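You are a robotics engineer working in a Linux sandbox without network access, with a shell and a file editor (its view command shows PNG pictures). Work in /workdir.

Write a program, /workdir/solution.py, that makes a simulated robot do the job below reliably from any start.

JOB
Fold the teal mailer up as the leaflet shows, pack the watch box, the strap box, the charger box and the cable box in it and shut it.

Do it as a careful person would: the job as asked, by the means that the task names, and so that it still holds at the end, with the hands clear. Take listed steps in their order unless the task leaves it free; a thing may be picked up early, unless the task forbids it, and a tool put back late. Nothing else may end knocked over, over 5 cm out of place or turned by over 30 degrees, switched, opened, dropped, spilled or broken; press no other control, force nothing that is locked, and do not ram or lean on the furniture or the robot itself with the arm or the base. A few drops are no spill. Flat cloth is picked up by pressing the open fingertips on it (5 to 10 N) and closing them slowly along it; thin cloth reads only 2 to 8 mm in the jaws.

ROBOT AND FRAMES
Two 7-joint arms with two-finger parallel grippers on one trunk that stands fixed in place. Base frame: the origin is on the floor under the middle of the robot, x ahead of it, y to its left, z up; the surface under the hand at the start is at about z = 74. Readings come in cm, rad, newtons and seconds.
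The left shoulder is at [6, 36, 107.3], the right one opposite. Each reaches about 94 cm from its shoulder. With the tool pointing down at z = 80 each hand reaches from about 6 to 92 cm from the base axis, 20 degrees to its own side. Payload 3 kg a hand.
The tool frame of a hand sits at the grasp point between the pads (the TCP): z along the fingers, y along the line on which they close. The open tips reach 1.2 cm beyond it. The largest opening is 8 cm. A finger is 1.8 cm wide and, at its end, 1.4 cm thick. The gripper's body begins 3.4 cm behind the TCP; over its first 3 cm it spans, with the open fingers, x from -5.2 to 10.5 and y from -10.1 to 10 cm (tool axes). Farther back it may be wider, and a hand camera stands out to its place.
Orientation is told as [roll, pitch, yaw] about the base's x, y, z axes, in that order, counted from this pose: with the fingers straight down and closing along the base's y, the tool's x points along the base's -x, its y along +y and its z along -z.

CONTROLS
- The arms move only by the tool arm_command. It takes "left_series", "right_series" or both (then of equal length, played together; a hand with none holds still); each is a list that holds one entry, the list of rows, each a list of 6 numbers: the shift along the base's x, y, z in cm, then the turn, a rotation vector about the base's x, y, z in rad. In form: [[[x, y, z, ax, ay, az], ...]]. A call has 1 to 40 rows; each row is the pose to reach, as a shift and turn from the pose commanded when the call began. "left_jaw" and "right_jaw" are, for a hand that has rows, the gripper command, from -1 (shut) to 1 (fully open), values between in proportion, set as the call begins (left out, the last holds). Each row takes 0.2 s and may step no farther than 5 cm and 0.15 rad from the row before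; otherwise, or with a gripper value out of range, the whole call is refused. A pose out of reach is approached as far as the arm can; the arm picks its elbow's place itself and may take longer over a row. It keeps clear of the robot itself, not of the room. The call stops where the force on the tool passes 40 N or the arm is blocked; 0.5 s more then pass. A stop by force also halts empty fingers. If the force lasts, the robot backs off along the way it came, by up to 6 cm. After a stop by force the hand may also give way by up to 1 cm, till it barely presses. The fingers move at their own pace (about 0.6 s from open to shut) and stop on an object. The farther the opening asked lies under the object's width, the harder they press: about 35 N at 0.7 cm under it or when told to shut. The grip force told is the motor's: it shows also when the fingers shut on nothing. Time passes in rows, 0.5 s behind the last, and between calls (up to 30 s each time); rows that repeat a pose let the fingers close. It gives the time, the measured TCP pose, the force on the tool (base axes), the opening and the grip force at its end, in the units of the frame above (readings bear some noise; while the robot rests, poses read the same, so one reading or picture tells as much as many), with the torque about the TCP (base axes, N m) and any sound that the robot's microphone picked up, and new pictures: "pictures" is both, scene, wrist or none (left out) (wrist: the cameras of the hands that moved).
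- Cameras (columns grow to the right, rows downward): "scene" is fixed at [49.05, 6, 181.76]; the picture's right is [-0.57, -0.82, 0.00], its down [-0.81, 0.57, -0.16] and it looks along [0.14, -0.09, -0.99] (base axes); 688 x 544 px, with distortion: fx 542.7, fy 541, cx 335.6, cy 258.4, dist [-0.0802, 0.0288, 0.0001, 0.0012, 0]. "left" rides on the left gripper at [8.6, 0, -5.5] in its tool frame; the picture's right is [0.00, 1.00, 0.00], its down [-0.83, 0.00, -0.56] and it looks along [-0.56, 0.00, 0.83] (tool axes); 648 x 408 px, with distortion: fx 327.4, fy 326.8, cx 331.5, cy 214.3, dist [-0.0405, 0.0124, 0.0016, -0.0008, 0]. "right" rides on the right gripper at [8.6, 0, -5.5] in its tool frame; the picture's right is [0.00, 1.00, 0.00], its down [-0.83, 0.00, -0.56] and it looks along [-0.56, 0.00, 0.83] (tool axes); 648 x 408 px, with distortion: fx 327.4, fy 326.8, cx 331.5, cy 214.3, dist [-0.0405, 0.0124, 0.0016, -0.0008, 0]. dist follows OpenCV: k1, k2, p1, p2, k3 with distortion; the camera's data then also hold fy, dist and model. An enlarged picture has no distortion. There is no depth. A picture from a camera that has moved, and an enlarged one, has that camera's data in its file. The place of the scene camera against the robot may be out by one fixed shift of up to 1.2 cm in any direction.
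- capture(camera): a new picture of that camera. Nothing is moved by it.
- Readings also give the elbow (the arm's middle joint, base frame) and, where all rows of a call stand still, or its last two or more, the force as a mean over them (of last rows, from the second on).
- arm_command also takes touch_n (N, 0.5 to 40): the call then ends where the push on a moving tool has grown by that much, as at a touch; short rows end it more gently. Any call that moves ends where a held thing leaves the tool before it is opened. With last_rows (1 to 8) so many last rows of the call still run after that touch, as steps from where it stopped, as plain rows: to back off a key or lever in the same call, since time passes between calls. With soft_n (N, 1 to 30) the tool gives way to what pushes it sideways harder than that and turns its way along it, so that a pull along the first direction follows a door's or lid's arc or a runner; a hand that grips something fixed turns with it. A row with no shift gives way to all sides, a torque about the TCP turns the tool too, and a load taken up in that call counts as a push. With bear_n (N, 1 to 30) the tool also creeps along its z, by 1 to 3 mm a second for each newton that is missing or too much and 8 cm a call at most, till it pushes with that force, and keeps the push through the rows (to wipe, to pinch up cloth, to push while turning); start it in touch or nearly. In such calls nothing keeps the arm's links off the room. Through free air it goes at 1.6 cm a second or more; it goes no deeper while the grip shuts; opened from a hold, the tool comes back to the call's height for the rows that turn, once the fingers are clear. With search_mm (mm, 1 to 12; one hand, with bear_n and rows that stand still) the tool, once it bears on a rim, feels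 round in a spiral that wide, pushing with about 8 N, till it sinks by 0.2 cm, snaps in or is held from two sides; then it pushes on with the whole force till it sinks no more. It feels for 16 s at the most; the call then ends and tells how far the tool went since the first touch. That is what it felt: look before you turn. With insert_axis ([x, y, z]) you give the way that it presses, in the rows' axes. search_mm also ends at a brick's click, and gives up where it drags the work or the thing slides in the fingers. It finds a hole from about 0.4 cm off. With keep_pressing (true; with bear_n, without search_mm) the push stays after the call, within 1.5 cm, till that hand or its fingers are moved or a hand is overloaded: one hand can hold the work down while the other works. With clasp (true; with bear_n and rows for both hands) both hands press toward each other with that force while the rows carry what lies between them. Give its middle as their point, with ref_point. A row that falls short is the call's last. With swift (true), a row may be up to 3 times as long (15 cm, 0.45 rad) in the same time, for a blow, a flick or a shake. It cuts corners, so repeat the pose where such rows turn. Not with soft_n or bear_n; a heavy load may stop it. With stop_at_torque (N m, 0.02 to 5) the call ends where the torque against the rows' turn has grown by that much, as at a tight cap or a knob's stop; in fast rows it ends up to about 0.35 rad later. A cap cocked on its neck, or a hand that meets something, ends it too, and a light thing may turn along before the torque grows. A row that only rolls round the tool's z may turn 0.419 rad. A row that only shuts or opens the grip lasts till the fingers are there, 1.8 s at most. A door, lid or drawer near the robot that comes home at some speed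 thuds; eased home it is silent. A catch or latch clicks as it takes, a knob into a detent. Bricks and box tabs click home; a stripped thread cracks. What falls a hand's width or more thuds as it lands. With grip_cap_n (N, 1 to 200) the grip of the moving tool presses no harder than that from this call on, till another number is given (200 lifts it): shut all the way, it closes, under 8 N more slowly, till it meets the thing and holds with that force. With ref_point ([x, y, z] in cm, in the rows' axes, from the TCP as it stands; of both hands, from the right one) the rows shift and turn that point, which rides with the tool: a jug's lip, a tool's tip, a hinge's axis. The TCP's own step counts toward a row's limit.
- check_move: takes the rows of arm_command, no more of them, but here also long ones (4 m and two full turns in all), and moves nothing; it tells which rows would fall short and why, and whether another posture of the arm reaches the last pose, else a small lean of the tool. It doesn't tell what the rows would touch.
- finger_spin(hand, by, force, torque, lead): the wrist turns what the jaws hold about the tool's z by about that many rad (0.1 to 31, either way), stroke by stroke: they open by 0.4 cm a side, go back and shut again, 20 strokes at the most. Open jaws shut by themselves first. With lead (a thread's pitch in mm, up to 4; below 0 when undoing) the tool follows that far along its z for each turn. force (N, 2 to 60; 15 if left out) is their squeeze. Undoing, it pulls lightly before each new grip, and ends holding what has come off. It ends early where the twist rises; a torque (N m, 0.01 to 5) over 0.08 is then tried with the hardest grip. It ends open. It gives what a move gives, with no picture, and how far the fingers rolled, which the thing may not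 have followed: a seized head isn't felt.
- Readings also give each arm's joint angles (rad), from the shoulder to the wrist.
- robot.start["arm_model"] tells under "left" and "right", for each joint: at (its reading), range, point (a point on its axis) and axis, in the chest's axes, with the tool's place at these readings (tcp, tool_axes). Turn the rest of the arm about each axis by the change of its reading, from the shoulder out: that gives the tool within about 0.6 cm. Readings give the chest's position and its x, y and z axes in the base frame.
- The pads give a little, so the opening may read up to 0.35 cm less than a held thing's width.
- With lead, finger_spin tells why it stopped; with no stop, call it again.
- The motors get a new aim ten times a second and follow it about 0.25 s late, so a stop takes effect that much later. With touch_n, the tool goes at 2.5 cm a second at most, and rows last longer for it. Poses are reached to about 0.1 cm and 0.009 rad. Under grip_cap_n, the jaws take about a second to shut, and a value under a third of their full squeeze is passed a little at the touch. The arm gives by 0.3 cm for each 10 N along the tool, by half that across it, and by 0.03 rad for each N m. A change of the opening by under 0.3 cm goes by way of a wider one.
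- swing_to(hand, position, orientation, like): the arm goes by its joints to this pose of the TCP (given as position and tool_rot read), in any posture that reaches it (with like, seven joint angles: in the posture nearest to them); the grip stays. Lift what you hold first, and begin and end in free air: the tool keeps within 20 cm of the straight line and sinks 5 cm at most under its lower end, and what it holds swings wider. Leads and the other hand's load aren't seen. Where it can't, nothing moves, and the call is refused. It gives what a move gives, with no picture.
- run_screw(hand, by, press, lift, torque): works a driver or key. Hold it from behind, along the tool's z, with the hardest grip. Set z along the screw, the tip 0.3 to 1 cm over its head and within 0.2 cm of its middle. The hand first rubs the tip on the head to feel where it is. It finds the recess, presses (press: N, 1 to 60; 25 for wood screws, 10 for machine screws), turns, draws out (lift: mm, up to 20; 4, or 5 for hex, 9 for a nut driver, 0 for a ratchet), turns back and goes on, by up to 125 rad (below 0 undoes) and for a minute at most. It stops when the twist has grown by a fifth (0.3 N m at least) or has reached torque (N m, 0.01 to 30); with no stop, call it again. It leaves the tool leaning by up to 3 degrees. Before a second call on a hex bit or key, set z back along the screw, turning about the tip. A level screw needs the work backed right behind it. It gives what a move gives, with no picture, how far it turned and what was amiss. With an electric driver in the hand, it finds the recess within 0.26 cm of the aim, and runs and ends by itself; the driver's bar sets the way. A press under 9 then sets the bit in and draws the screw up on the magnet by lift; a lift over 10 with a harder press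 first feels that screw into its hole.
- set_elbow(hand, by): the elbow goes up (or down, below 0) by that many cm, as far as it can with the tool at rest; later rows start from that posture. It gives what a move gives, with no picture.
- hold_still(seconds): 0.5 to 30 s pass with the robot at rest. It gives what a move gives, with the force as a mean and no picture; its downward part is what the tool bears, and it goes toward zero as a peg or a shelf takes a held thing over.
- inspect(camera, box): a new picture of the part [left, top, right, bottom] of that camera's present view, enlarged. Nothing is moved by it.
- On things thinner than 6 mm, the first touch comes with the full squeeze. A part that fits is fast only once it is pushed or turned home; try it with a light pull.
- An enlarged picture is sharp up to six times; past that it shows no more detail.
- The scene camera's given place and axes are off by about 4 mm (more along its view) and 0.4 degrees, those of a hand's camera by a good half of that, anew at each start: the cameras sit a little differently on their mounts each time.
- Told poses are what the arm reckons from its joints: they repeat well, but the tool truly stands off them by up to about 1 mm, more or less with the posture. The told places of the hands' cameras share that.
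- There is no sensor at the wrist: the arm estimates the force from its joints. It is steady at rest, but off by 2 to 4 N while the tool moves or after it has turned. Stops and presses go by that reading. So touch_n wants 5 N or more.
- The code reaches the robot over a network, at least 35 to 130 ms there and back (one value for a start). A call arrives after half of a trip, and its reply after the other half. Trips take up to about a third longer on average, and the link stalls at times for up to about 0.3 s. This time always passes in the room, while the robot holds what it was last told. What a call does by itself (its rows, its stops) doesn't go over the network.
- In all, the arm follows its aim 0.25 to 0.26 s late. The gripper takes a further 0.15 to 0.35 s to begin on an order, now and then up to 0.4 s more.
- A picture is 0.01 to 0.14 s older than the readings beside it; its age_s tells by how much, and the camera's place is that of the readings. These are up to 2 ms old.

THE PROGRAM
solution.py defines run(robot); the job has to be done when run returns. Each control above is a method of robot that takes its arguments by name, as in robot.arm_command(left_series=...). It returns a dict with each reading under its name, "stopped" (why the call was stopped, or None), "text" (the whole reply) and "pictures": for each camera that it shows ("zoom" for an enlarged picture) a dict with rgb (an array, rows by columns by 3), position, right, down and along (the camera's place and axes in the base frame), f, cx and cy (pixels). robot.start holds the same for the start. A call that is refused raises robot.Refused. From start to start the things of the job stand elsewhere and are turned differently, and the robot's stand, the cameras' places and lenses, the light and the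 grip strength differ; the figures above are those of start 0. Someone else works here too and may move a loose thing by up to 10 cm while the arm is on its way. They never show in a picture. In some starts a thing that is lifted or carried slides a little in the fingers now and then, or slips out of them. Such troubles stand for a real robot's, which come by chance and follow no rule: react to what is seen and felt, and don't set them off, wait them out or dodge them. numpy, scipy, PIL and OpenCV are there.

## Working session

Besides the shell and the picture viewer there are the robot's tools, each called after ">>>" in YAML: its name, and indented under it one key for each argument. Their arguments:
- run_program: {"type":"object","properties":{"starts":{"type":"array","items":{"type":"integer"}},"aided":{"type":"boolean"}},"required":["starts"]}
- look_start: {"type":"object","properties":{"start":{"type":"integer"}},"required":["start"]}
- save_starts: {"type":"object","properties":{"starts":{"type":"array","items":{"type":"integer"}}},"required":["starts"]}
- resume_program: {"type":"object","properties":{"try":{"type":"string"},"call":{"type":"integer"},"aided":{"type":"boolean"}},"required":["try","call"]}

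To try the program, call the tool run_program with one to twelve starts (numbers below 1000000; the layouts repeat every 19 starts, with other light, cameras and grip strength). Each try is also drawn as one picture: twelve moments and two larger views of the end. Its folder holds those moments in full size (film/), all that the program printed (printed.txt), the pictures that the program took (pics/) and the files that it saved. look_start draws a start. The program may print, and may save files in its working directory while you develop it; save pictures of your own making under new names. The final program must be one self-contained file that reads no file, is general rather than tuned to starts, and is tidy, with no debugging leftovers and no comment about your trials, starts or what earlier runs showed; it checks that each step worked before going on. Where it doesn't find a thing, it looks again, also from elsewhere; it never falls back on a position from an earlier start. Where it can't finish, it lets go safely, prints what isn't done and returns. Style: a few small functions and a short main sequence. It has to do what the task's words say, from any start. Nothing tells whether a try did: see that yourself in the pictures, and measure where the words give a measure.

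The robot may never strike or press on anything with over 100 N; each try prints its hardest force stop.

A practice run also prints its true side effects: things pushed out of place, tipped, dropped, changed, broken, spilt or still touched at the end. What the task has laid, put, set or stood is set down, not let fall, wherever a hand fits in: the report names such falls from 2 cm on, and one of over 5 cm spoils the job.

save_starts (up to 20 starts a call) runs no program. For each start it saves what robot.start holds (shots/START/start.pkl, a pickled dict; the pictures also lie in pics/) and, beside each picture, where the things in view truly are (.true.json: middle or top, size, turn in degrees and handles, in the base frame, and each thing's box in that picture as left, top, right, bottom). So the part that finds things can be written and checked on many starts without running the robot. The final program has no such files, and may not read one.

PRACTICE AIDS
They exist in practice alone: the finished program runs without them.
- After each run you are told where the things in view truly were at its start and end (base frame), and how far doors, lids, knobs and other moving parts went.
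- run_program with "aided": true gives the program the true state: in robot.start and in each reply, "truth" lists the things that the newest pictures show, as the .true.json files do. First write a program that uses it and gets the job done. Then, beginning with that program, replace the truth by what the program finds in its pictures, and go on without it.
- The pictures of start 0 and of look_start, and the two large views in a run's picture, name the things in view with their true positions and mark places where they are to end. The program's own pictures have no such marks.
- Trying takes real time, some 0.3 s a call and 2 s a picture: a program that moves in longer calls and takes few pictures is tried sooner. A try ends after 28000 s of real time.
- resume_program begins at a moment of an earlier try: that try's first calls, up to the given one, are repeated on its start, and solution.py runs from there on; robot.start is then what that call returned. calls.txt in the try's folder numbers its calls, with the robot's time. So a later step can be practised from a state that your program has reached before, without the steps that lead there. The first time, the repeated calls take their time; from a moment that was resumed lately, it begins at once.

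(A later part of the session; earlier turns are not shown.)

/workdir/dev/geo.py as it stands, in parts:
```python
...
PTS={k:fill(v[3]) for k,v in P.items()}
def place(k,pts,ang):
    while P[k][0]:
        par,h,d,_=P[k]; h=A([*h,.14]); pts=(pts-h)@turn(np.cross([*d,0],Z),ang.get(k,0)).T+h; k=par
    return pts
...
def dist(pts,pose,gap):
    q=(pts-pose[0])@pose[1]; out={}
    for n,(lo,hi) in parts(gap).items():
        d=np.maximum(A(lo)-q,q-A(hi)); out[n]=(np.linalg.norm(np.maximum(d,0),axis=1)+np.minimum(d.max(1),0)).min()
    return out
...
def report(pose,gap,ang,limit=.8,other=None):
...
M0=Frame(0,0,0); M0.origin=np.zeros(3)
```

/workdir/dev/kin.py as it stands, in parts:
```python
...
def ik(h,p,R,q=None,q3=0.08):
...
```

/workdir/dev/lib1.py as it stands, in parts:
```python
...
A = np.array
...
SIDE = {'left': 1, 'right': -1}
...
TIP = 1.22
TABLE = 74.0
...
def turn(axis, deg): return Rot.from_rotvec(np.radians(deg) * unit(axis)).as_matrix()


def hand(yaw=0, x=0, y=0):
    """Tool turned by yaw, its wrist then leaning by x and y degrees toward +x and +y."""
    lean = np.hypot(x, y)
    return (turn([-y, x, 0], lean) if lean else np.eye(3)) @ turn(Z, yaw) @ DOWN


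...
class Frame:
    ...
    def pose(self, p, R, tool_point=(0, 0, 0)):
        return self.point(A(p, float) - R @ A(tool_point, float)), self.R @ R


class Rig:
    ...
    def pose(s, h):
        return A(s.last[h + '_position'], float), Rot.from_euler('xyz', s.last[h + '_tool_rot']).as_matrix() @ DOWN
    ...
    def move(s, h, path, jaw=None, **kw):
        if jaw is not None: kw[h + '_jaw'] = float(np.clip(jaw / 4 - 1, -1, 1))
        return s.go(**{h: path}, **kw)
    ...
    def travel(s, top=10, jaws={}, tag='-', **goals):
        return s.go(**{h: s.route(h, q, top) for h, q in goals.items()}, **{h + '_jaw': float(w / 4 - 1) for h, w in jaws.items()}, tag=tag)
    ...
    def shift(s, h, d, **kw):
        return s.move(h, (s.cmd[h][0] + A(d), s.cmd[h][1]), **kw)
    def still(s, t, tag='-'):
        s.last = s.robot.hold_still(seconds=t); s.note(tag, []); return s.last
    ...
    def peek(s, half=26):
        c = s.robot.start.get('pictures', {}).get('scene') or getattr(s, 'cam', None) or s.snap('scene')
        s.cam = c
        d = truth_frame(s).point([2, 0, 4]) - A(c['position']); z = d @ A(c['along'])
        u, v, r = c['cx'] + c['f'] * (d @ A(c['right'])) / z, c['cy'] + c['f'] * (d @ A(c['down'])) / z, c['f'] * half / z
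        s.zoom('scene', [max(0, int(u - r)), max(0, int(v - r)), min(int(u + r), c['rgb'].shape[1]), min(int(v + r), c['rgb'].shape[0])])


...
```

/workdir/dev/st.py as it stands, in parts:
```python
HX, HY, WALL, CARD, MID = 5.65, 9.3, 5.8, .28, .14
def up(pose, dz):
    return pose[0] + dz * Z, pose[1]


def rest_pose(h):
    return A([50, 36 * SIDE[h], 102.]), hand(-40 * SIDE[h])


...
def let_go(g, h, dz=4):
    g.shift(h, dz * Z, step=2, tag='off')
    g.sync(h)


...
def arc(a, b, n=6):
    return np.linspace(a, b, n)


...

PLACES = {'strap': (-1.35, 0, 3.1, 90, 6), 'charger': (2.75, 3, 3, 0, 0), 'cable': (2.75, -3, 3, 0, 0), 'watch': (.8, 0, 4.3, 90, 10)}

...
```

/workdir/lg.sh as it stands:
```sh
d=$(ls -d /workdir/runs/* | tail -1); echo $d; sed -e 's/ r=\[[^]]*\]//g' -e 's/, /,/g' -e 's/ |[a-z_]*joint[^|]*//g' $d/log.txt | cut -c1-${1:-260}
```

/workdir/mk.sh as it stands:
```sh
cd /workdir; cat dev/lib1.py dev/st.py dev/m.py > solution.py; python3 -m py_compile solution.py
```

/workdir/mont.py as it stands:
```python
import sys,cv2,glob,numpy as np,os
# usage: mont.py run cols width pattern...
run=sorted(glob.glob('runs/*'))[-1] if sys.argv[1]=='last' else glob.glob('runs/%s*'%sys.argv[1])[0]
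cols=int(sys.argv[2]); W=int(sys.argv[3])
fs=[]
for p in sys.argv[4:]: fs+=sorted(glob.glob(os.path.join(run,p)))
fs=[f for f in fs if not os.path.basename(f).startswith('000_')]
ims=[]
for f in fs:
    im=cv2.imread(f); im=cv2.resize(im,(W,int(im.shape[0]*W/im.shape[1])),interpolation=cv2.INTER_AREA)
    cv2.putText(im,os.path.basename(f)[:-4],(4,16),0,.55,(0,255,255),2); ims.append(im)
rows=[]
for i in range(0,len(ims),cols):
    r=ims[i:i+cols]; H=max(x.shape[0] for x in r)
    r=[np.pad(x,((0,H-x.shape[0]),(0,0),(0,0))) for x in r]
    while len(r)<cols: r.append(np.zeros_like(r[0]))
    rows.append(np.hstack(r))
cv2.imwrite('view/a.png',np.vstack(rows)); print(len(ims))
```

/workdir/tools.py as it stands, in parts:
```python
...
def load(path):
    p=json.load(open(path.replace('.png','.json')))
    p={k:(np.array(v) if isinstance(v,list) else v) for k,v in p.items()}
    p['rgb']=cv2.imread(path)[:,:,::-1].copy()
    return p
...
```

View /workdir/view/a.png

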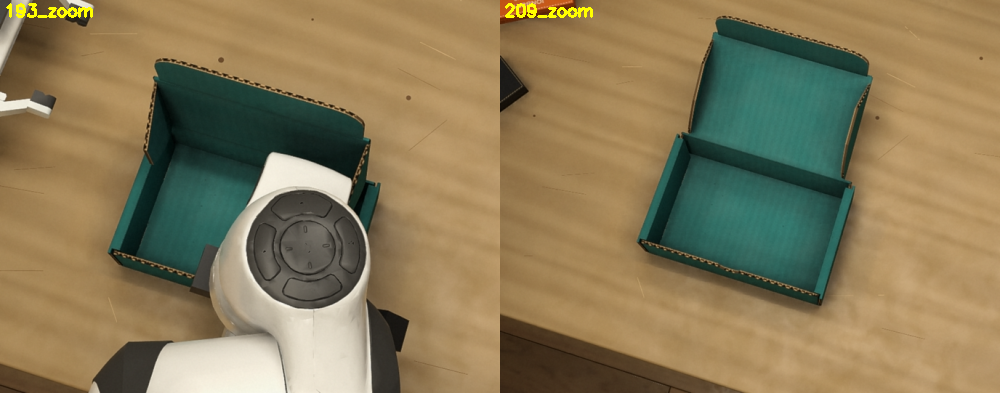

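```bash
cd /workdir; cat dev/geo.py; cat /tmp/t.py; tail -4 runs/048_start13/calls.txt; python3 -c "
import json;d=json.load(open('shots/13/pics/'+[f for f in __import__('os').listdir('shots/13/pics') if 'scene.true' in f][0]))
for t in d['things'][:6]: print(t)"
```

```text
import sys; sys.path.insert(0,'/workdir/dev')
from lib1 import *
# panels: name: (parent, hinge point, outward direction, polygon) in flat mailer coordinates
P={'base':(None,None,None,[(-5.65,-9.3),(5.65,-9.3),(5.65,9.3),(-5.65,9.3)]),
 'f':('base',(-5.65,0),(-1,0),[(-5.65,-9),(-11.45,-9),(-11.45,9),(-5.65,9)]),
 'b':('base',(5.65,0),(1,0),[(5.65,-9),(11.45,-9),(11.45,9),(5.65,9)]),
 'lid':('b',(11.45,0),(1,0),[(11.45,-8.2),(22.35,-8.2),(22.35,8.2),(11.45,8.2)]),
 'tuck':('lid',(22.35,0),(1,0),[(22.35,-7.73),(26,-7.73),(27.58,-6),(27.58,6),(26,7.73),(22.35,7.73)])}
for n,s in (('L',1),('R',-1)):
    for w,e in (('f',-1),('b',1)):
        P[n+w+'E']=(w,(0,9*s),(0,s),[(e*x,s*y) for x,y in [(5.95,9),(11.25,9),(11.05,11.8),(9.65,14.22),(5.95,14.22)]])
    P[n+'out']=('base',(0,9.3*s),(0,s),[(-5.78,9.3*s),(5.78,9.3*s),(5.78,15.1*s),(-5.78,15.1*s)])
    P[n+'top']=(n+'out',(0,15.1*s),(0,s),[(-5.35,15.1*s),(5.35,15.1*s),(5.35,15.8*s),(-5.35,15.8*s)])
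    P[n+'in']=(n+'top',(0,15.8*s),(0,s),[(-5.35,15.8*s),(5.35,15.8*s),(5.08,21.38*s),(-5.08,21.38*s)])
    P[n+'W']=('lid',(0,8.2*s),(0,s),[(11.7,8.2*s),(16.3,13.08*s),(20.05,13.08*s),(21.7,8.2*s)])
def fill(poly):
    poly=A(poly,np.float32); lo,hi=poly.min(0),poly.max(0)
    g=[(x,y) for x in np.arange(lo[0],hi[0],.5) for y in np.arange(lo[1],hi[1],.5) if cv2.pointPolygonTest(poly,(float(x),float(y)),False)>=0]
    for a,b in zip(poly,np.roll(poly,1,0)): g+=list(np.linspace(a,b,int(np.linalg.norm(b-a)/.2)+2))
    return np.c_[A(g),np.full(len(g),.14)]
PTS={k:fill(v[3]) for k,v in P.items()}
def place(k,pts,ang):
    while P[k][0]:
        par,h,d,_=P[k]; h=A([*h,.14]); pts=(pts-h)@turn(np.cross([*d,0],Z),ang.get(k,0)).T+h; k=par
    return pts
def parts(gap):
    b={'slab':((-2,-10.1,-10.7),(2,10.1,-3.4)),'small':((-5.2,-2,-8),(-3,2,-4.5)),'cam':((7.8,-1.3,-8),(10.9,1.3,-4.8)),
       'brk':((2,-.6,-9.5),(8,.6,-6.5)),'flange':((-4.4,-4.4,-16),(4.4,4.4,-10.7)),'wrist':((-6,-6,-26),(6,6,-16))}
    for n,s in (('+',1),('-',-1)):
        f=lambda a,c:(min(s*(a+gap/2),s*(c+gap/2)),max(s*(a+gap/2),s*(c+gap/2)))
        y=f(0,1.4); b['tip'+n]=((-.9,y[0],-.5),(.9,y[1],1.22)); y=f(1.1,2.3); b['knk'+n]=((-1,y[0],-3.4),(1,y[1],-1.2))
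    return b
def dist(pts,pose,gap):
    q=(pts-pose[0])@pose[1]; out={}
    for n,(lo,hi) in parts(gap).items():
        d=np.maximum(A(lo)-q,q-A(hi)); out[n]=(np.linalg.norm(np.maximum(d,0),axis=1)+np.minimum(d.max(1),0)).min()
    return out
def handpts(pose,gap):
    o={}
    for n,(lo,hi) in parts(gap).items():
        g=np.stack(np.meshgrid(*[np.linspace(a,b,max(2,int((b-a)/.7))) for a,b in zip(lo,hi)]),-1).reshape(-1,3); o[n]=g@pose[1].T+pose[0]
    return o
def report(pose,gap,ang,limit=.8,other=None):
    s=[]
    for k in P:
        for n,d in dist(place(k,PTS[k],ang),pose,gap).items():
            if d-.14<limit: s.append(f'{n}/{k}={d-.14:.1f}')
    hp=handpts(pose,gap)
    s+=[f'{n}/table={p[:,2].min():.1f}' for n,p in hp.items() if p[:,2].min()<limit]
    if other:
        d=min((v,m+'/'+n) for m,p in hp.items() for n,v in dist(p,*other).items()); s.append(f'hands {d[1]}={d[0]:.1f}')
    return ' '.join(s)
M0=Frame(0,0,0); M0.origin=np.zeros(3)
import sys; sys.path.insert(0,'/workdir/dev')
from geo import *
import kin
exec(open('/workdir/dev/st.py').read())
B=dict(f=90,b=87,**{n+k:90 for n in 'LR' for k in('fE','bE','out','top','in')})
def mg(h,p):
    q,e,m,_=kin.ik(h,*Frame(60,0,0).pose(*p)); return f'j{m.argmin()+1}={m.min():.2f}'+(' FAR' if e>.1 else '')
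for a in (-30,0,45,90,135):
    p=wing_pose(M0,1,a); print('W',a,report(p,6.5,dict(B,LW=a,RW=95),.9,other=(centre_grip(M0,-1),.28)),mg('left',p),mg('right',wing_pose(M0,-1,a)))
p=M0.pose([HX,5.3,11.3],hand(-90,0,72),(0,0,TIP)); print('sq',report(p,1.2,dict(B,LW=163,RW=95),.9,other=(centre_grip(M0,-1),.28)))
print('centre',report(centre_grip(M0,-1),4.5,dict(B,LW=163,RW=98),1.2))
for a in (0,15,50,104):
    t=np.interp(a,[0,15,104],[0,12,0]); p=flap_pose(M0,1,a,t); print('F',a,report(p,.28,dict(B,LW=98,RW=98,lid=3-a,tuck=a+t),.9,other=(centre_grip(M0,-1),.28)),mg('left',p))
for n,w in (('strap',2.8),('charger',4.6),('cable',4.6),('watch',4.8)):
    px,py,pz,tu,le=PLACES[n]; print(n,report(M0.pose([px,py,pz],hand(-tu,-le)),w+.6,dict(B,LW=98,RW=98,lid=-58,tuck=60),.7))
160 403.1 s arm_command
161 404.7 s arm_command
162 408.9 s arm_command
163 409.1 s inspect
{'name': 'teal mailer', 'centre': [60.5, -2.0, 74.1], 'size': [18.6, 11.3, 0.3], 'yaw': -90.0, 'tilt': 0, 'foot_top_z': [74.0, 74.3], 'box': [247, 311, 366, 401]}
{'name': 'watch box', 'centre': [64.2, 32.9, 74.9], 'size': [10.0, 4.8, 1.8], 'yaw': 147.0, 'tilt': 0, 'foot_top_z': [74.0, 75.8], 'box': [136, 255, 166, 280]}
{'name': 'teal mailer inside', 'top': [60.9, -2.0, 74.3], 'size': [14.2, 8.6], 'yaw': -90.0}
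{'name': 'strap box', 'centre': [76.7, 32.1, 74.8], 'size': [10.0, 2.8, 1.6], 'yaw': 120.0, 'tilt': 0, 'foot_top_z': [74.0, 75.6], 'box': [139, 212, 193, 238]}
{'name': 'charger box', 'centre': [56.8, -39.5, 74.9], 'size': [4.6, 4.6, 1.8], 'yaw': 136.0, 'tilt': 0, 'foot_top_z': [74.0, 75.8]}
{'name': 'cable box', 'centre': [77.9, -34.1, 74.8], 'size': [4.6, 3.4, 1.6], 'yaw': -60.0, 'tilt': 0, 'foot_top_z': [74.0, 75.6], 'box': [486, 302, 518, 327]}
```

```bash
cd /workdir; cat > /tmp/t.py <<'EOF'
import sys; sys.path.insert(0,'/workdir/dev')
from geo import *
exec(open('/workdir/dev/st.py').read())
B=dict(f=90,b=90,LW=96,RW=96,tuck=60,**{n+k:90 for n in 'LR' for k in('fE','bE','out','top','in')})
def clear(pose,gap,ang):
    return min(min(dist(p,pose,gap).values()) for p in ang)-.14
for lid in (-55,-62):
    pts=[place(k,PTS[k],dict(B,lid=lid)) for k in ('f','b','lid','tuck','LW','RW','Lin','Rin','Ltop','Rtop')]
    pts=[np.vstack(pts)]
    for name,w,z,xs in (('strap',2.8,3.1,(-1.6,-1.2,-.8,-.4,0)),('strap',2.8,3.5,(-1.6,-1.2,-.8,-.4,0)),('watch',4.8,3.5,(-.4,0,.4)),('watch',4.8,4.6,(-.6,0,.6,1.2)),('strap',2.8,4.6,(-2,-1,0,1,2))):
        for x in xs:
            best=max((clear(M0.pose([x,0,z],hand(yaw,-le)),w+.5,pts),le,yaw) for le in range(0,20,2) for yaw in (90,))
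            print(lid,name,z,x,np.round(best,2))
EOF
python3 /tmp/t.py
```

```text
-55 strap 3.1 -1.6 [-0.31  6.   90.  ]
-55 strap 3.1 -1.2 [-0.17  8.   90.  ]
-55 strap 3.1 -0.8 [-0.24  8.   90.  ]
-55 strap 3.1 -0.4 [-0.3  8.  90. ]
-55 strap 3.1 0 [-0.52 10.   90.  ]
-55 strap 3.5 -1.6 [-0.22  4.   90.  ]
-55 strap 3.5 -1.2 [-2.e-02  8.e+00  9.e+01]
-55 strap 3.5 -0.8 [6.e-02 8.e+00 9.e+01]
-55 strap 3.5 -0.4 [-5.e-02  1.e+01  9.e+01]
-55 strap 3.5 0 [-0.12 10.   90.  ]
-55 watch 3.5 -0.4 [-0.23  8.   90.  ]
-55 watch 3.5 0 [-0.12 10.   90.  ]
-55 watch 3.5 0.4 [-0.19 10.   90.  ]
-55 watch 4.6 -0.6 [-0.15  4.   90.  ]
-55 watch 4.6 0 [ 0.32  8.   90.  ]
-55 watch 4.6 0.6 [ 0.65 12.   90.  ]
-55 watch 4.6 1.2 [ 0.14 14.   90.  ]
-55 strap 4.6 -2 [-0.28  0.   90.  ]
-55 strap 4.6 -1 [ 0.39  6.   90.  ]
-55 strap 4.6 0 [ 0.84 10.   90.  ]
-55 strap 4.6 1 [ 0.57 12.   90.  ]
-55 strap 4.6 2 [ 0.11 14.   90.  ]
-62 strap 3.1 -1.6 [-0.25  4.   90.  ]
-62 strap 3.1 -1.2 [-3.e-02  6.e+00  9.e+01]
-62 strap 3.1 -0.8 [-0.2  6.  90. ]
-62 strap 3.1 -0.4 [-0.24  6.   90.  ]
-62 strap 3.1 0 [-0.34  8.   90.  ]
-62 strap 3.5 -1.6 [-0.21  2.   90.  ]
-62 strap 3.5 -1.2 [8.e-02 6.e+00 9.e+01]
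-62 strap 3.5 -0.8 [ 0.18  6.   90.  ]
-62 strap 3.5 -0.4 [ 0.11  8.   90.  ]
-62 strap 3.5 0 [6.e-02 8.e+00 9.e+01]
-62 watch 3.5 -0.4 [-0.12  6.   90.  ]
-62 watch 3.5 0 [6.e-02 8.e+00 9.e+01]
-62 watch 3.5 0.4 [-0.  8. 90.]
-62 watch 4.6 -0.6 [-4.e-02  0.e+00  9.e+01]
-62 watch 4.6 0 [ 0.39  6.   90.  ]
-62 watch 4.6 0.6 [ 0.66 10.   90.  ]
-62 watch 4.6 1.2 [ 0.15  8.   90.  ]
-62 strap 4.6 -2 [-0.28  0.   90.  ]
-62 strap 4.6 -1 [ 0.46  4.   90.  ]
-62 strap 4.6 0 [ 1.07  8.   90.  ]
-62 strap 4.6 1 [ 0.79 10.   90.  ]
-62 strap 4.6 2 [ 0.32 10.   90.  ]
```

```bash
cd /workdir; python3 - <<'EOF'
s=open('dev/st.py').read()
i=s.index("PLACES = {")
s=s[:i]+'''PLACES = {'strap': (-1.1, 0, 3.7, 90, 6), 'charger': (2.85, 3, 3.1, 0, 4), 'cable': (2.85, -3, 3.1, 0, 4), 'watch': (.6, 0, 4.6, 90, 11)}


def pack(g, M, name, x, y, yaw, width, height):
    h = 'left' if y > 0 else 'right'
    s = SIDE[h]
    px, py, pz, turned, lean = PLACES[name]
    yaw = (yaw + 90 + 45 * s) % 180 - 90 - 45 * s
    grip = A([x, y, TABLE + height - .9 + TIP]), hand(yaw)
    g.travel(top=24, jaws={h: min(8, width + 3)}, **{h: up(grip, 3)})
    g.move(h, grip, step=1.5)
    g.move(h, grip, jaw=0, hold=5, tag='grip')
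    g.move(h, up(grip, 4), hold=5, tag='lifted')
    goal = M.pose([px, py, pz], hand(-turned * s, -lean))
    g.travel(top=24, **{h: up(goal, 6)})
    g.move(h, goal, step=1.2, tag='down')
    g.move(h, goal, jaw=width + .5, hold=4, tag='released')
    g.move(h, up(goal, 8), step=2, tag='up')
    g.travel(top=24, **{h: rest_pose(h)})


def hold_side(g, M, h, force=16):
    s = SIDE[h]
    pose = M.pose([0, 9.05 * s, 6.1], hand(-90 * s, 0, 74 * s), (-.9, 0, TIP))
    g.travel(top=24, jaws={h: 6}, **{h: (pose[0] + M.R @ [0, 4 * s, 3], pose[1])})
    g.move(h, [up(pose, 1.2), up(pose, .25)], step=1.2)
    g.move(h, g.cmd[h], hold=6, bear_n=force, insert_axis=[0, 0, -1], keep_pressing=True, tag='hold')


def on_lid(a, r):
    """The place on the lid's outer face, r from its hinge, when it is shut by a."""
    return A([HX, 0, WALL + MID]) + turn(Y, -a) @ [MID, 0, r]


def shut_pose(M, s, tip, gap, lean=0):
    """The jaws astride the flap, the tip of the rear finger at the given place."""
    return M.pose(tip, hand(-90 * s, -lean, 0), (0, s * gap / 2, TIP))


def shut_lid(g, M, h):
    s = SIDE[h]
    def push(a):
        if a < 0:
            return shut_pose(M, s, on_lid(a, 10.9) + np.interp(a, [-55, -25, 0], [1.2, 0, -1.2]) * Z, 8)
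        return shut_pose(M, s, on_lid(a, np.interp(a, [0, 30, 55], [9.7, 8.6, 6.5])), 8)
    start = push(-55)[0] + M.R @ [3, 0, 0], push(-55)[1]
    g.travel(top=24, jaws={h: 8}, **{h: start})
    for a0, a1 in ((-55, -30), (-20, 0), (10, 30), (38, 55)):
        g.move(h, [push(a) for a in arc(a0, a1, 4)], step=1.5, tag=f'lid{a1}')
    g.peek(14)
    tuck = lambda a: shut_pose(M, s, on_lid(a, 6.5), 4.2, a - 55)
    g.move(h, tuck(55), jaw=4.1, step=1, hold=3, tag='flap')
    g.move(h, [tuck(a) for a in arc(58, 64, 3)], step=.8, tag='64')
    g.move(h, [tuck(a) for a in arc(66, 72, 3)], step=.8, tag='72')
    g.peek(14)
    g.move(h, shut_pose(M, s, on_lid(72, 6.5), 8, 8), jaw=8, step=1, tag='open')
    g.move(h, [shut_pose(M, s, on_lid(a, r), 8) for a, r in ((74, 8), (80, 8.5), (88, 8.8), (95, 8.8))], step=.8, tag='shut')
    g.still(5, 'held')
    g.shift(h, 8 * Z, step=1, tag='up')
'''
open('dev/st.py','w').write(s)
EOF
cat > dev/m.py <<'EOF'

def main(g):
    M = Frame(60, 0, 0)
    pack(g, M, 'strap', 76.7, 32.1, 120, 2.8, 1.6)
    pack(g, M, 'charger', 56.8, -39.5, 136, 4.6, 1.8)
    pack(g, M, 'cable', 77.9, -34.1, 30, 4.6, 1.6)
    g.peek(14)
    pack(g, M, 'watch', 64.2, 32.9, 147, 4.8, 1.8)
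    g.peek(14)
    hold_side(g, M, 'left')
    shut_lid(g, M, 'right')
    let_go(g, 'left')
    g.travel(top=24, left=rest_pose('left'), right=rest_pose('right'), tag='rest')
    g.still(10, 'end')
    g.peek(14)
EOF
sh mk.sh; cat > /tmp/t.py <<'EOF'
import sys; sys.path.insert(0,'/workdir/dev')
from geo import *
import kin
exec(open('/workdir/dev/st.py').read())
B=dict(f=90,b=90,LW=96,RW=96,tuck=60,**{n+k:90 for n in 'LR' for k in('fE','bE','out','top','in')})
def mg(h,p):
    q,e,m,_=kin.ik(h,*Frame(60,0,0).pose(*p)); return f'j{m.argmin()+1}={m.min():.2f}'+(' FAR' if e>.1 else '')
for n,w in (('strap',2.8),('charger',4.6),('cable',4.6),('watch',4.8)):
    px,py,pz,tu,le=PLACES[n]; print(n,report(M0.pose([px,py,pz],hand(-tu,-le)),w+.5,dict(B,lid=-55),.7))
H=M0.pose([0,9.05,6.1],hand(-90,0,74),(-.9,0,TIP)); print('hold',report(H,6,dict(B,lid=60,tuck=100),.9),mg('left',H))
s=-1
for a in (-55,-40,-25,-10):
    p=shut_pose(M0,s,on_lid(a,10.9)+np.interp(a,[-55,-25,0],[1.2,0,-1.2])*Z,8); print(a,report(p,8,dict(B,lid=a),.7,other=(H,6)),mg('right',p))
for a in (0,15,30,45,55):
    p=shut_pose(M0,s,on_lid(a,np.interp(a,[0,30,55],[9.7,8.6,6.5])),8); print(a,report(p,8,dict(B,lid=a),.7,other=(H,6)),mg('right',p))
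for a in (55,64,72):
  for t in (108,114):
    p=shut_pose(M0,s,on_lid(a,6.5),4.2,a-55); print(a,t,report(p,4.2,dict(B,lid=a,tuck=t),.7,other=(H,6)),mg('right',p))
p=shut_pose(M0,s,on_lid(90,8.8),8); print(report(p,8,dict(B,lid=90,tuck=90),.7,other=(H,6)),mg('right',p))
EOF
python3 /tmp/t.py
```

```text
strap slab/f=0.6 knk-/f=0.2 slab/lid=0.0
charger small/lid=0.3 slab/Lout=0.3 slab/Ltop=0.3 knk+/Ltop=0.6 slab/Lin=0.3 knk+/Lin=0.6
cable small/lid=0.3 slab/Rout=0.3 slab/Rtop=0.3 knk-/Rtop=0.6 slab/Rin=0.3 knk-/Rin=0.6
watch slab/lid=0.7
hold tip+/lid=0.8 tip-/LfE=0.0 tip+/LbE=0.0 tip+/Lout=-0.3 tip-/Lout=-0.3 tip+/Ltop=-0.3 tip-/Ltop=-0.3 tip+/Lin=0.3 tip-/Lin=0.3 tip+/LW=0.8 cam/table=-3.6 brk/table=-0.3 j7=0.95
-55 slab/tuck=0.4 tip-/tuck=0.0 hands tip+/tip+=10.9 j2=0.92
-40 tip-/lid=0.4 slab/tuck=0.1 tip-/tuck=0.1 hands tip+/tip+=11.9 j2=1.00
-25 tip-/lid=-0.0 slab/tuck=0.1 tip-/tuck=-0.0 hands tip+/tip+=12.7 j2=1.08
-10 tip-/lid=-0.0 slab/tuck=0.4 tip-/tuck=-0.0 hands small/small=12.8 j2=1.15
0 tip-/lid=-0.0 slab/tuck=0.7 tip-/tuck=0.0 hands tip+/tip-=12.5 j2=1.20
15 tip-/lid=0.1 tip-/tuck=0.4 hands tip-/tip+=11.9 j4=1.19
30 tip-/lid=0.0 hands tip-/tip+=11.0 j4=1.12
45 tip-/lid=0.1 tip+/tuck=0.2 hands small/small=9.6 j4=1.09
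55 tip-/lid=0.0 tip+/tuck=-0.4 hands small/small=9.0 j4=1.08
55 108 tip-/lid=0.0 tip+/tuck=-0.2 hands tip+/tip-=8.9 j4=1.15
55 114 tip-/lid=0.0 tip+/tuck=-0.1 hands tip+/tip-=8.9 j4=1.15
64 108 tip-/lid=0.0 tip+/tuck=-0.2 hands tip+/tip-=8.4 j4=1.03
64 114 tip-/lid=0.0 tip+/tuck=-0.1 hands tip+/tip-=8.4 j4=1.03
72 108 tip+/f=0.4 tip-/lid=0.0 tip+/tuck=-0.2 hands small/tip-=7.5 j6=0.90
72 114 tip+/f=0.4 tip-/lid=0.0 tip+/tuck=-0.1 hands small/tip-=7.5 j6=0.90
tip-/lid=-0.0 hands small/tip-=6.9 j4=0.98
```

```bash
cd /workdir; python3 - <<'EOF'
s=open('dev/st.py').read()
i=s.index("def hold_side(")
s=s[:i]+'''def side_hold(M, s):
    return M.pose([0, 9.05 * s, 6.1], hand(90 * s, 0, 74 * s), (-.9, 0, TIP))


def hold_side(g, M, h, force=16):
    s = SIDE[h]
    pose = side_hold(M, s)
    g.travel(top=24, jaws={h: 6}, **{h: (pose[0] + M.R @ [0, 4 * s, 3], pose[1])})
    g.move(h, [up(pose, 1.2), up(pose, .25)], step=1.2)
    g.move(h, g.cmd[h], hold=6, bear_n=force, insert_axis=[0, 0, -1], keep_pressing=True, tag='hold')


def on_lid(a, r, flap=0, e=0):
    """The outer face of the lid, shut by a, r from its hinge; or of its flap, bent by flap, e farther on."""
    return A([HX, 0, WALL + MID]) + turn(Y, -a) @ (r * Z + turn(Y, -flap) @ [MID, 0, e])


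def push_lid(M, s, a, gap=8):
    """The jaws astride the flap, the rear finger behind the lid."""
    if a < 0:
        tip = on_lid(a, 10.9) + np.interp(a, [-55, -25, 0], [1.3, .2, -1.2]) * Z
    else:
        tip = on_lid(a, np.interp(a, [0, 30], [9.7, 8.8]))
    return M.pose(tip, hand(-90 * s), (0, s * gap / 2, TIP))


def tuck_flap(M, s, a, flap):
    """The front finger on the flap, the rear one just over the lid."""
    return M.pose(on_lid(a, 10.9, flap, 2.8), hand(-90 * s, -np.interp(flap, [60, 110], [-7, 0]) - .7 * (a - 50)), (0, -s * 2.2, TIP))


def shut_lid(g, M, h):
    s = SIDE[h]
    start = push_lid(M, s, -55)
    g.travel(top=24, jaws={h: 8}, **{h: (start[0] + M.R @ [3, 0, 0], start[1])})
    for a0, a1 in ((-55, -30), (-20, 0), (10, 30), (35, 50)):
        g.move(h, [push_lid(M, s, a) for a in arc(a0, a1, 4)], step=1.5, tag=f'lid{a1}')
    g.peek(14)
    g.move(h, tuck_flap(M, s, 50, 58), jaw=4.4, step=1, hold=2, tag='astride')
    g.move(h, [tuck_flap(M, s, 51, f) for f in arc(70, 116, 5)], step=.8, tag='flap')
    g.move(h, [tuck_flap(M, s, a, 116) for a in arc(54, 63, 3)], step=.8, tag='63')
    g.move(h, [tuck_flap(M, s, a, f) for a, f in ((67, 114), (71, 108))], step=.8, tag='71')
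    g.peek(14)
    g.move(h, push_lid(M, s, 68), jaw=8, step=1, tag='open')
    g.move(h, [push_lid(M, s, a) for a in arc(74, 95, 4)], step=.8, tag='shut')
    g.still(5, 'held')
    g.shift(h, 8 * Z, step=1, tag='up')
'''
open('dev/st.py','w').write(s)
EOF
sh mk.sh; cat > /tmp/t.py <<'EOF'
import sys; sys.path.insert(0,'/workdir/dev')
from geo import *
import kin
exec(open('/workdir/dev/st.py').read())
B=dict(f=90,b=90,LW=96,RW=96,tuck=60,**{n+k:90 for n in 'LR' for k in('fE','bE','out','top','in')})
def mg(h,p):
    q,e,m,_=kin.ik(h,*Frame(60,0,0).pose(*p)); return f'j{m.argmin()+1}={m.min():.2f}'+(' FAR' if e>.1 else '')+str(np.round(q,1))
H=side_hold(M0,1); print('hold',report(H,6,dict(B,lid=60,tuck=100),.9),mg('left',H),mg('right',side_hold(M0,-1)))
s=-1
for a in (-55,-25,0,30,40,50):
    p=push_lid(M0,s,a); print(a,report(p,8,dict(B,lid=a),.7,other=(H,6)))
for a,t in ((50,58),(51,80),(51,100),(51,116),(63,116),(71,108)):
    p=tuck_flap(M0,s,a,t); print(a,t,report(p,4.4,dict(B,lid=a,tuck=t),.9,other=(H,6)),mg('right',p))
EOF
python3 /tmp/t.py; cat dev/kin.py
```

```text
hold tip-/lid=0.3 tip+/LfE=0.3 tip-/LbE=0.3 tip+/Lout=0.1 tip-/Lout=0.1 tip+/Ltop=0.1 tip-/Ltop=0.1 tip+/Lin=0.3 tip-/Lin=0.3 tip+/LW=0.5 tip-/LW=0.3 j2=1.00[-0.   0.7  0.2  2.   1.5  1.1  0.5] j2=1.00[-0.   0.7  0.2  2.   1.5  1.1  0.5]
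-55 slab/tuck=0.5 tip-/tuck=0.1 hands tip+/tip-=9.5
-25 tip-/lid=0.0 slab/tuck=0.3 tip-/tuck=0.0 hands small/cam=7.5
0 tip-/lid=-0.0 slab/tuck=0.7 tip-/tuck=0.0 hands small/cam=6.8
30 tip-/lid=0.1 hands small/cam=6.4
40 tip-/lid=0.1 hands small/cam=6.4
50 tip-/lid=0.1 hands small/cam=6.6
50 58 tip-/lid=0.1 tip+/tuck=0.1 hands small/cam=6.4 j4=1.19[ 0.5  0.5  0.1  1.8  0.   0.9 -1. ]
51 80 tip-/lid=-0.2 tip+/tuck=0.1 hands small/cam=6.4 j4=1.16[ 0.5  0.5  0.1  1.9 -0.   0.8 -1. ]
51 100 tip-/lid=-0.1 tip+/tuck=0.1 hands small/cam=6.4 j4=1.14[ 0.5  0.5  0.1  1.9 -0.   0.7 -0.9]
51 116 tip-/lid=0.1 tip+/tuck=0.1 hands small/cam=6.4 j4=1.15[ 0.5  0.6  0.1  1.9 -0.1  0.7 -0.9]
63 116 tip-/lid=0.0 tip+/tuck=0.1 hands small/cam=6.5 j4=1.03[ 0.6  0.5  0.   2.  -0.2  0.5 -0.8]
71 108 tip+/f=0.4 tip-/lid=-0.3 tip+/tuck=0.1 hands small/tip+=5.8 j6=0.93[ 0.6  0.5 -0.   2.1 -0.4  0.4 -0.6]
import pickle, numpy as np, sys
sys.path.insert(0,'/workdir/dev')
from lib1 import *
D=pickle.load(open('/workdir/shots/13/start.pkl','rb')); AM=D['arm_model']; CH=A(D['chest position'])
def fk(h,q):
    m=AM[h]; R=np.eye(3); t=np.zeros(3); pts=[]; axs=[]
    for i in range(7):
        p,a=A(m['point'][i]),unit(m['axis'][i])
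        pts.append(R@p+t+CH); axs.append(R@a)
        S=Rot.from_rotvec(a*(q[i]-m['at'][i])).as_matrix()
        t=t+R@(p-S@p); R=R@S
    T=A(m['tool_axes']).T
    return R@A(m['tcp'])+t+CH, R@T, A(pts), A(axs)
def ik(h,p,R,q=None,q3=0.08):
    m=AM[h]; q=A(m['at']) if q is None else q.copy()
    p0,R0,_,_=fk(h,q); a,b=split(R0,h),split(R,h)
    for u in list(np.linspace(0,1,12)[1:])+[1]*8:
        pt,Rt=p0+u*(p-p0),hand(*(a+u*(b-a)))
        for _ in range(3):
            pc,Rc,pts,axs=fk(h,q)
            e=np.r_[(pt-pc)/30,Rot.from_matrix(Rt@Rc.T).as_rotvec()]
            J=np.vstack([np.cross(axs,pc-pts).T/30,axs.T])
            Ji=J.T@np.linalg.inv(J@J.T+1e-4*np.eye(6))
            n=np.zeros(7); n[2]=(q3-q[2])*.5; n[4]=-q[4]*.1
            q=q+np.clip(Ji@e+(np.eye(7)-Ji@J)@n,-.3,.3)
    pc,Rc,pts,_=fk(h,q); r=A(m['range'])
    return q,np.linalg.norm(pc-p),np.minimum(q-r[:,0],r[:,1]-q),pts
if __name__=='__main__':
    for cx,cy,yaw in [(57,0,-28),(62,0,-28),(62,-5,-45),(60,0,-60),(60,-5,-60),(60,-5,-75),(60,-5,-90),(64,0,0)]:
        M=Frame(cx,cy,yaw); out=[]
        for lean in (0,25,35,45,55):
            q,e,mg,pts=ik('left',*M.pose([-12,3,2],hand(0,-lean)))
            out.append(f'{lean}:j6={q[5]:.2f} m{mg.argmin()+1}={mg.min():.2f}'+('!' if e>.1 else ''))
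        print((cx,cy,yaw),*out)
```

```bash
cd /workdir; sed -i 's/-np.interp(flap, \[60, 110\], \[-7, 0\]) - .7 \* (a - 50)/-np.interp(flap, [60, 80, 110], [-7, 0, 1]) - .95 * (a - 50)/' dev/st.py; sh mk.sh
```

```text
(no output)
```

>>> resume_program:
  try: "048_start13"
  call: 162
  aided: true

```text
start 13: the program ran to its end; ended at 528 s after 47 calls; force stops 1, the hardest at 40 N; side effects: post box flap is still touched; post box left roll is still touched; picture: runs/049_start13/film.png
truly, at the start (base frame, cm): teal mailer middle [60.5, -2.0, 74.1], turned -90.0 degrees; watch box middle [64.2, 32.9, 74.9], turned 147.0 degrees; teal mailer inside top [60.9, -2.0, 74.3], turned -90.0 degrees; strap box middle [76.7, 32.1, 74.8], turned 120.0 degrees; charger box middle [56.8, -39.5, 74.9], turned 136.0 degrees; cable box middle [77.9, -34.1, 74.8], turned -60.0 degrees; teal mailer left front ear middle [52.1, 9.5, 74.1], turned to -0.0 degrees (shut 90.0, open 0.0); teal mailer left inner wall middle [60.5, 16.7, 74.1], turned to 0.0 degrees (shut 90.0, open 0.0); teal mailer left wall top middle [60.5, 13.5, 74.1], turned to 0.0 degrees (shut 90.0, open 0.0); teal mailer left outer wall middle [60.5, 10.3, 74.1], turned to -0.0 degrees (shut 90.0, open 0.0); teal mailer right inner wall middle [60.5, -20.6, 74.1], turned to 0.0 degrees (shut 90.0, open 0.0); teal mailer right wall top middle [60.5, -17.5, 74.1], turned to 0.0 degrees (shut 90.0, open 0.0); teal mailer right front ear middle [52.1, -13.5, 74.1], turned to -0.0 degrees (shut 90.0, open 0.0); teal mailer right outer wall middle [60.5, -14.2, 74.1], turned to -0.0 degrees (shut 90.0, open 0.0); teal mailer front wall middle [52.0, -2.0, 74.1], turned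 to 0.0 degrees (shut 90.0, open 0.0); teal mailer left back ear middle [68.9, 9.5, 74.1], turned to 0.0 degrees (shut 90.0, open 0.0)
truly, at the end (base frame, cm): teal mailer middle [59.7, 0.0, 74.1], turned -91.0 degrees; watch box middle [61.0, 0.0, 77.0], turned 90.0 degrees; teal mailer inside top [60.1, 0.0, 74.3], turned -91.0 degrees; strap box middle [59.1, 0.0, 75.1], turned 90.0 degrees; cable box middle [63.0, -3.0, 75.1], turned -90.0 degrees; teal mailer left wall top middle [59.8, 9.0, 80.0], turned to 79.0 degrees (shut 90.0, open 0.0); teal mailer tuck flap middle [60.7, 0.0, 90.2], turned to 80.9 degrees (shut 90.0, open 0.0); teal mailer left outer wall middle [59.8, 9.4, 77.1], turned to 90.2 degrees (shut 90.0, open 0.0); teal mailer left inner wall middle [59.8, 8.7, 77.2], turned to 100.2 degrees (shut 90.0, open 0.0); teal mailer left front ear middle [56.7, 9.1, 76.9], turned to 89.7 degrees (shut 90.0, open 0.0); teal mailer lid middle [64.7, 0.0, 85.2], turned to 21.7 degrees (shut 90.0, open 0.0); teal mailer right lid wing middle [62.5, -8.0, 84.8], turned to 94.2 degrees (shut 90.0, open 0.0); teal mailer back wall middle [65.7, 0.0, 77.0], turned to 83.2 degrees (shut 90.0, open 0.0); teal mailer front wall middle [54.1, 0.1, 77.0], turned to 90.4 degrees (shut 90.0, open 0.0); teal mailer right wall top middle [59.7, -9.0, 80.0], turned to 82.6 degrees (shut 90.0, open 0.0); teal mailer right inner wall middle [59.7, -8.6, 77.2], turned to 96.6 degrees (shut 90.0, open 0.0)
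truly, parts that move: teal mailer left front ear turns from 90 (shut) to 0 (open) degrees: -0 at the start, -0 to 90 on the way, 89.7 at the end; teal mailer left inner wall turns from 90 (shut) to 0 (open) degrees: 0 at the start, 0 to 100.2 on the way, 100.2 at the end; teal mailer left wall top turns from 90 (shut) to 0 (open) degrees: 0 at the start, 0 to 79.6 on the way, 79 at the end; teal mailer left outer wall turns from 90 (shut) to 0 (open) degrees: -0 at the start, -0 to 90.4 on the way, 90.2 at the end; teal mailer right inner wall turns from 90 (shut) to 0 (open) degrees: 0 at the start, 0 to 96.6 on the way, 96.6 at the end; teal mailer right wall top turns from 90 (shut) to 0 (open) degrees: 0 at the start, 0 to 82.8 on the way, 82.6 at the end; teal mailer right front ear turns from 90 (shut) to 0 (open) degrees: -0 at the start, -0 to 89.5 on the way, 89.5 at the end; teal mailer right outer wall turns from 90 (shut) to 0 (open) degrees: -0 at the start, -0 to 89.6 on the way, 89.5 at the end
```

```bash
cd /workdir; sh lg.sh; python3 mont.py last 3 420 'pics/*zoom.png'
```

```text
/workdir/runs/049_start13
#3 grip t=416.5 L p=[16.76,32.04,1.92] F=[0,0,2] w=2.64 || LlidW=98 Lout=90 Ltop=79 lid=-55 b=86 tuck=59 Rtop=83 Rout=90 Rin=96 RlidW=94 f=90 M=60.0,0.0,0
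#4 lifted t=419.0 L p=[16.72,32.01,5.9] F=[0,2,1] w=2.64 || M=60.0,0.0,0
#6 down t=425.6 L p=[-1.13,-0.05,3.72] F=[0,1,3] w=2.64 || M=60.0,0.0,0
#7 released t=427.6 L p=[-0.72,-0.03,3.74] F=[0,1,2] w=3.25 || M=59.6,0.0,0
#8 up t=429.5 L p=[-0.66,-0.01,11.69] F=[0,2,0] w=3.25 || M=59.6,0.0,0
#12 grip t=442.0 R p=[-2.77,-39.47,2.16] F=[1,0,2] w=4.49 || M=59.6,0.0,0
#13 lifted t=444.4 R p=[-2.81,-39.48,6.19] F=[1,0,1] w=4.49 || M=59.6,0.0,0
#15 down t=451.5 R p=[3.18,3.09,3.07] F=[0,1,2] w=4.49 || M=59.7,0.0,0
#16 released t=453.3 R p=[3.22,3.0,3.1] F=[1,1,2] w=5.1 || M=59.7,0.0,0
#17 up t=455.1 R p=[3.15,3.01,11.08] F=[1,0,1] w=5.1 || M=59.7,0.0,0
#21 grip t=467.2 R p=[18.23,-34.1,1.94] F=[0,-1,1] w=4.49 || M=59.7,0.0,0
#22 lifted t=469.6 R p=[18.21,-34.12,5.97] F=[0,-1,0] w=4.49 || M=59.7,0.0,0
#24 down t=476.4 R p=[3.2,-2.99,3.14] F=[-1,-1,2] w=4.49 || M=59.7,0.0,0
#25 released t=478.2 R p=[3.19,-3.0,3.12] F=[-1,-1,2] w=5.1 || M=59.7,0.0,0
#26 up t=480.1 R p=[3.2,-3.0,11.16] F=[1,0,1] w=5.1 || M=59.7,0.0,0
#32 grip t=491.4 L p=[4.52,32.86,2.14] F=[-1,1,1] w=4.73 || LbE=90 Lin=100 LfE=90 M=59.7,0.0,0
#33 lifted t=493.8 L p=[4.58,32.9,6.14] F=[0,1,2] w=4.73 || M=59.7,0.0,0
#35 down t=500.2 L p=[0.92,-0.07,4.61] F=[-1,1,2] w=4.73 || RbE=90 M=59.7,0.0,0
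#36 released t=502.2 L p=[0.91,-0.06,4.61] F=[0,2,2] w=5.31 || M=59.7,0.0,0
#37 up t=504.1 L p=[0.98,-0.03,12.64] F=[-1,1,2] w=5.31 || M=59.7,0.0,0
#42 hold t=518.3 L p=[0.34,9.83,7.35] F=[-3,1,16] w=6.03 || M=59.7,0.0,0
#44 lid-30 t=524.3 R p=[7.51,0.13,17.21] F=[4,-2,2] w=8.0 || tuck=78 lid=-35 b=88 M=59.7,0.0,-1
#45 lid0 t=525.9 R p=[2.35,0.07,17.86] F=[4,-3,14] w=8.0 || tuck=106 lid=-13 b=91 M=59.7,0.0,-1
#46 lid30 t=527.7 R p=[-1.89,0.15,17.38] F=[-1,-2,6] w=8.0 STOP:stopped in row 5 (right hand): the force on the tool passed its limit at 40 N (the reading || tuck=81 lid=22 b=83 M=59.7,0.0,-1
HALT stop
3
```

View /workdir/view/a.png

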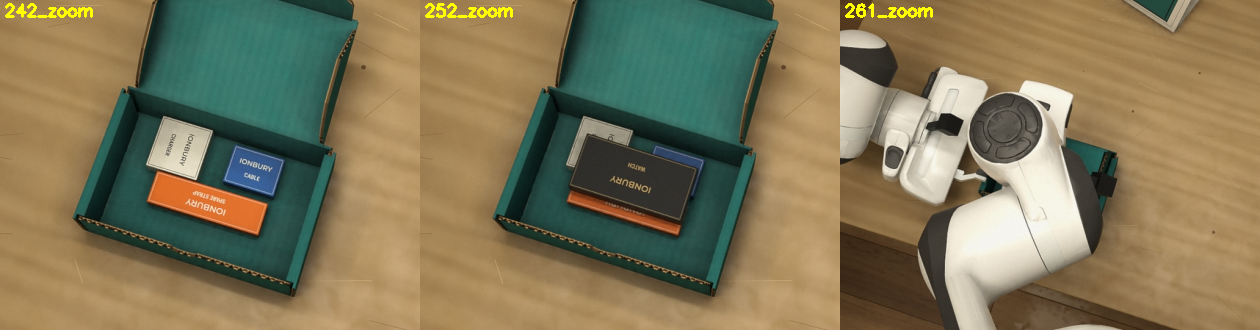

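```bash
cd /workdir
python3 - <<'EOF'
s=open('dev/st.py').read()
s=s.replace("'strap': (-1.1, 0, 3.7, 90, 6), 'charger': (2.85, 3, 3.1, 0, 4), 'cable': (2.85, -3, 3.1, 0, 4)","'strap': (-.7, 0, 3.75, 90, 7), 'charger': (3.05, 3, 3.1, 0, 5), 'cable': (2.9, -3, 3.1, 0, 5)")
i=s.index("def push_lid(")
s=s[:i]+'''def tuck_flap(M, s, a, flap):
    """The front finger on the flap: first its outer edge, then, as the flap turns under it, the inner one."""
    outer = 1.4 * (a + flap < 90)
    return M.pose(on_lid(a, 10.9, flap, 2.5 + outer), hand(-90 * s, -max(0, a - 50)), (0, -s * (2.2 + outer), TIP))


def press_lid(M, s, a):
    return M.pose(on_lid(a, 8.8), hand(-90 * s), (0, s * 4, TIP))


def shut_lid(g, M, h):
    s = SIDE[h]
    tuck = lambda a: tuck_flap(M, s, a, np.interp(a, [-55, -40, -15, 10, 64, 71], [59, 80, 104, 116, 116, 109]))
    start = tuck(-55)
    g.travel(top=24, jaws={h: 4.4}, **{h: (start[0] + M.R @ [2.5, 0, 0], start[1])})
    for a0, a1 in ((-55, -30), (-20, 0), (10, 30), (35, 50), (54, 62), (64, 71)):
        g.move(h, [tuck(a) for a in arc(a0, a1, 4)], step=1.5, tag=f'lid{a1}')
    g.peek(14)
    g.move(h, press_lid(M, s, 68), jaw=8, step=1, tag='open')
    g.move(h, [press_lid(M, s, a) for a in arc(74, 95, 4)], step=.8, tag='shut')
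    g.still(5, 'held')
    g.shift(h, 8 * Z, step=1, tag='up')
'''
open('dev/st.py','w').write(s)
EOF
cat > dev/m.py <<'EOF'

def main(g):
    M = Frame(59.7, 0, 0)
    shut_lid(g, M, 'right')
    let_go(g, 'left')
    g.travel(top=24, left=rest_pose('left'), right=rest_pose('right'), tag='rest')
    g.still(10, 'end')
    g.peek(14)
EOF
sh mk.sh; sed -n 202,206p runs/049_start13/calls.txt
```

```text
202 514.4 s arm_command
203 516.2 s arm_command
204 518.3 s arm_command
205 522.5 s arm_command
206 524.3 s arm_command
```

>>> resume_program:
  try: "049_start13"
  call: 204
  aided: true

```text
start 13: the program ran to its end; ended at 522 s after 3 calls; force stops 0; side effects: post box left roll is still touched; picture: runs/050_start13/film.png
truly, at the start (base frame, cm): teal mailer middle [60.5, -2.0, 74.1], turned -90.0 degrees; watch box middle [64.2, 32.9, 74.9], turned 147.0 degrees; teal mailer inside top [60.9, -2.0, 74.3], turned -90.0 degrees; strap box middle [76.7, 32.1, 74.8], turned 120.0 degrees; charger box middle [56.8, -39.5, 74.9], turned 136.0 degrees; cable box middle [77.9, -34.1, 74.8], turned -60.0 degrees; teal mailer left front ear middle [52.1, 9.5, 74.1], turned to -0.0 degrees (shut 90.0, open 0.0); teal mailer left inner wall middle [60.5, 16.7, 74.1], turned to 0.0 degrees (shut 90.0, open 0.0); teal mailer left wall top middle [60.5, 13.5, 74.1], turned to 0.0 degrees (shut 90.0, open 0.0); teal mailer left outer wall middle [60.5, 10.3, 74.1], turned to -0.0 degrees (shut 90.0, open 0.0); teal mailer right inner wall middle [60.5, -20.6, 74.1], turned to 0.0 degrees (shut 90.0, open 0.0); teal mailer right wall top middle [60.5, -17.5, 74.1], turned to 0.0 degrees (shut 90.0, open 0.0); teal mailer right front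 ear middle [52.1, -13.5, 74.1], turned to -0.0 degrees (shut 90.0, open 0.0); teal mailer right outer wall middle [60.5, -14.2, 74.1], turned to -0.0 degrees (shut 90.0, open 0.0); teal mailer front wall middle [52.0, -2.0, 74.1], turned to 0.0 degrees (shut 90.0, open 0.0); teal mailer left back ear middle [68.9, 9.5, 74.1], turned to 0.0 degrees (shut 90.0, open 0.0)
truly, at the end (base frame, cm): teal mailer middle [59.7, 0.0, 74.1], turned -90.0 degrees; watch box middle [61.0, 0.0, 77.0], turned 89.0 degrees; teal mailer inside top [60.1, 0.0, 74.3], turned -90.0 degrees; strap box middle [59.1, 0.0, 75.1], turned 90.0 degrees; charger box middle [62.9, 3.8, 75.2], turned 180.0 degrees; cable box middle [63.0, -3.0, 75.1], turned -90.0 degrees; teal mailer left wall top middle [59.8, 9.0, 80.0], turned to 79.4 degrees (shut 90.0, open 0.0); teal mailer left outer wall middle [59.8, 9.4, 77.1], turned to 90.4 degrees (shut 90.0, open 0.0); teal mailer left inner wall middle [59.8, 8.6, 77.2], turned to 99.8 degrees (shut 90.0, open 0.0); teal mailer left back ear middle [63.2, 9.0, 77.1], turned to 90.0 degrees (shut 90.0, open 0.0); teal mailer left lid wing middle [69.6, 7.9, 84.6], turned to 98.2 degrees (shut 90.0, open 0.0); teal mailer back wall middle [65.6, 0.0, 77.1], turned to 86.2 degrees (shut 90.0, open 0.0); teal mailer front wall middle [54.1, 0.1, 77.0], turned to 90.4 degrees (shut 90.0, open 0.0); teal mailer tuck flap middle [75.2, -0.1, 88.1], turned to 59.1 degrees (shut 90.0, open 0.0); teal mailer lid middle [70.5, 0.0, 82.8], turned to -55.4 degrees (shut 90.0, open 0.0); teal mailer right wall top middle [59.7, -9.0, 80.0], turned to 82.7 degrees (shut 90.0, open 0.0)
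truly, parts that move: teal mailer left front ear turns from 90 (shut) to 0 (open) degrees: -0 at the start, -0 to 90 on the way, 90 at the end; teal mailer left inner wall turns from 90 (shut) to 0 (open) degrees: 0 at the start, 0 to 99.9 on the way, 99.8 at the end; teal mailer left wall top turns from 90 (shut) to 0 (open) degrees: 0 at the start, 0 to 79.4 on the way, 79.4 at the end; teal mailer left outer wall turns from 90 (shut) to 0 (open) degrees: -0 at the start, -0 to 90.4 on the way, 90.4 at the end; teal mailer right inner wall turns from 90 (shut) to 0 (open) degrees: 0 at the start, 0 to 96.5 on the way, 96.5 at the end; teal mailer right wall top turns from 90 (shut) to 0 (open) degrees: 0 at the start, 0 to 82.7 on the way, 82.7 at the end; teal mailer right front ear turns from 90 (shut) to 0 (open) degrees: -0 at the start, -0 to 89.5 on the way, 89.5 at the end; teal mailer right outer wall turns from 90 (shut) to 0 (open) degrees: -0 at the start, -0 to 89.5 on the way, 89.5 at the end
```

```bash
cd /workdir; sh lg.sh; python3 mont.py last 3 420 'pics/*zoom.png'
```

```text
/workdir/runs/050_start13
#1 - t=521.9 R p=[18.1,-2.74,28.03] F=[2,-2,-1] w=4.41 |right hand out of reach,approached as far as the arm can: row 13 (row 13: the arm is stretched; short by 2.1 cm and 0.035 rad) || Ltop=79 Lout=90 Lin=100 LbE=90 LfE=90 LlidW=98 b=86 f=90 tuck=59 lid=-55 M
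HALT stop
1
```

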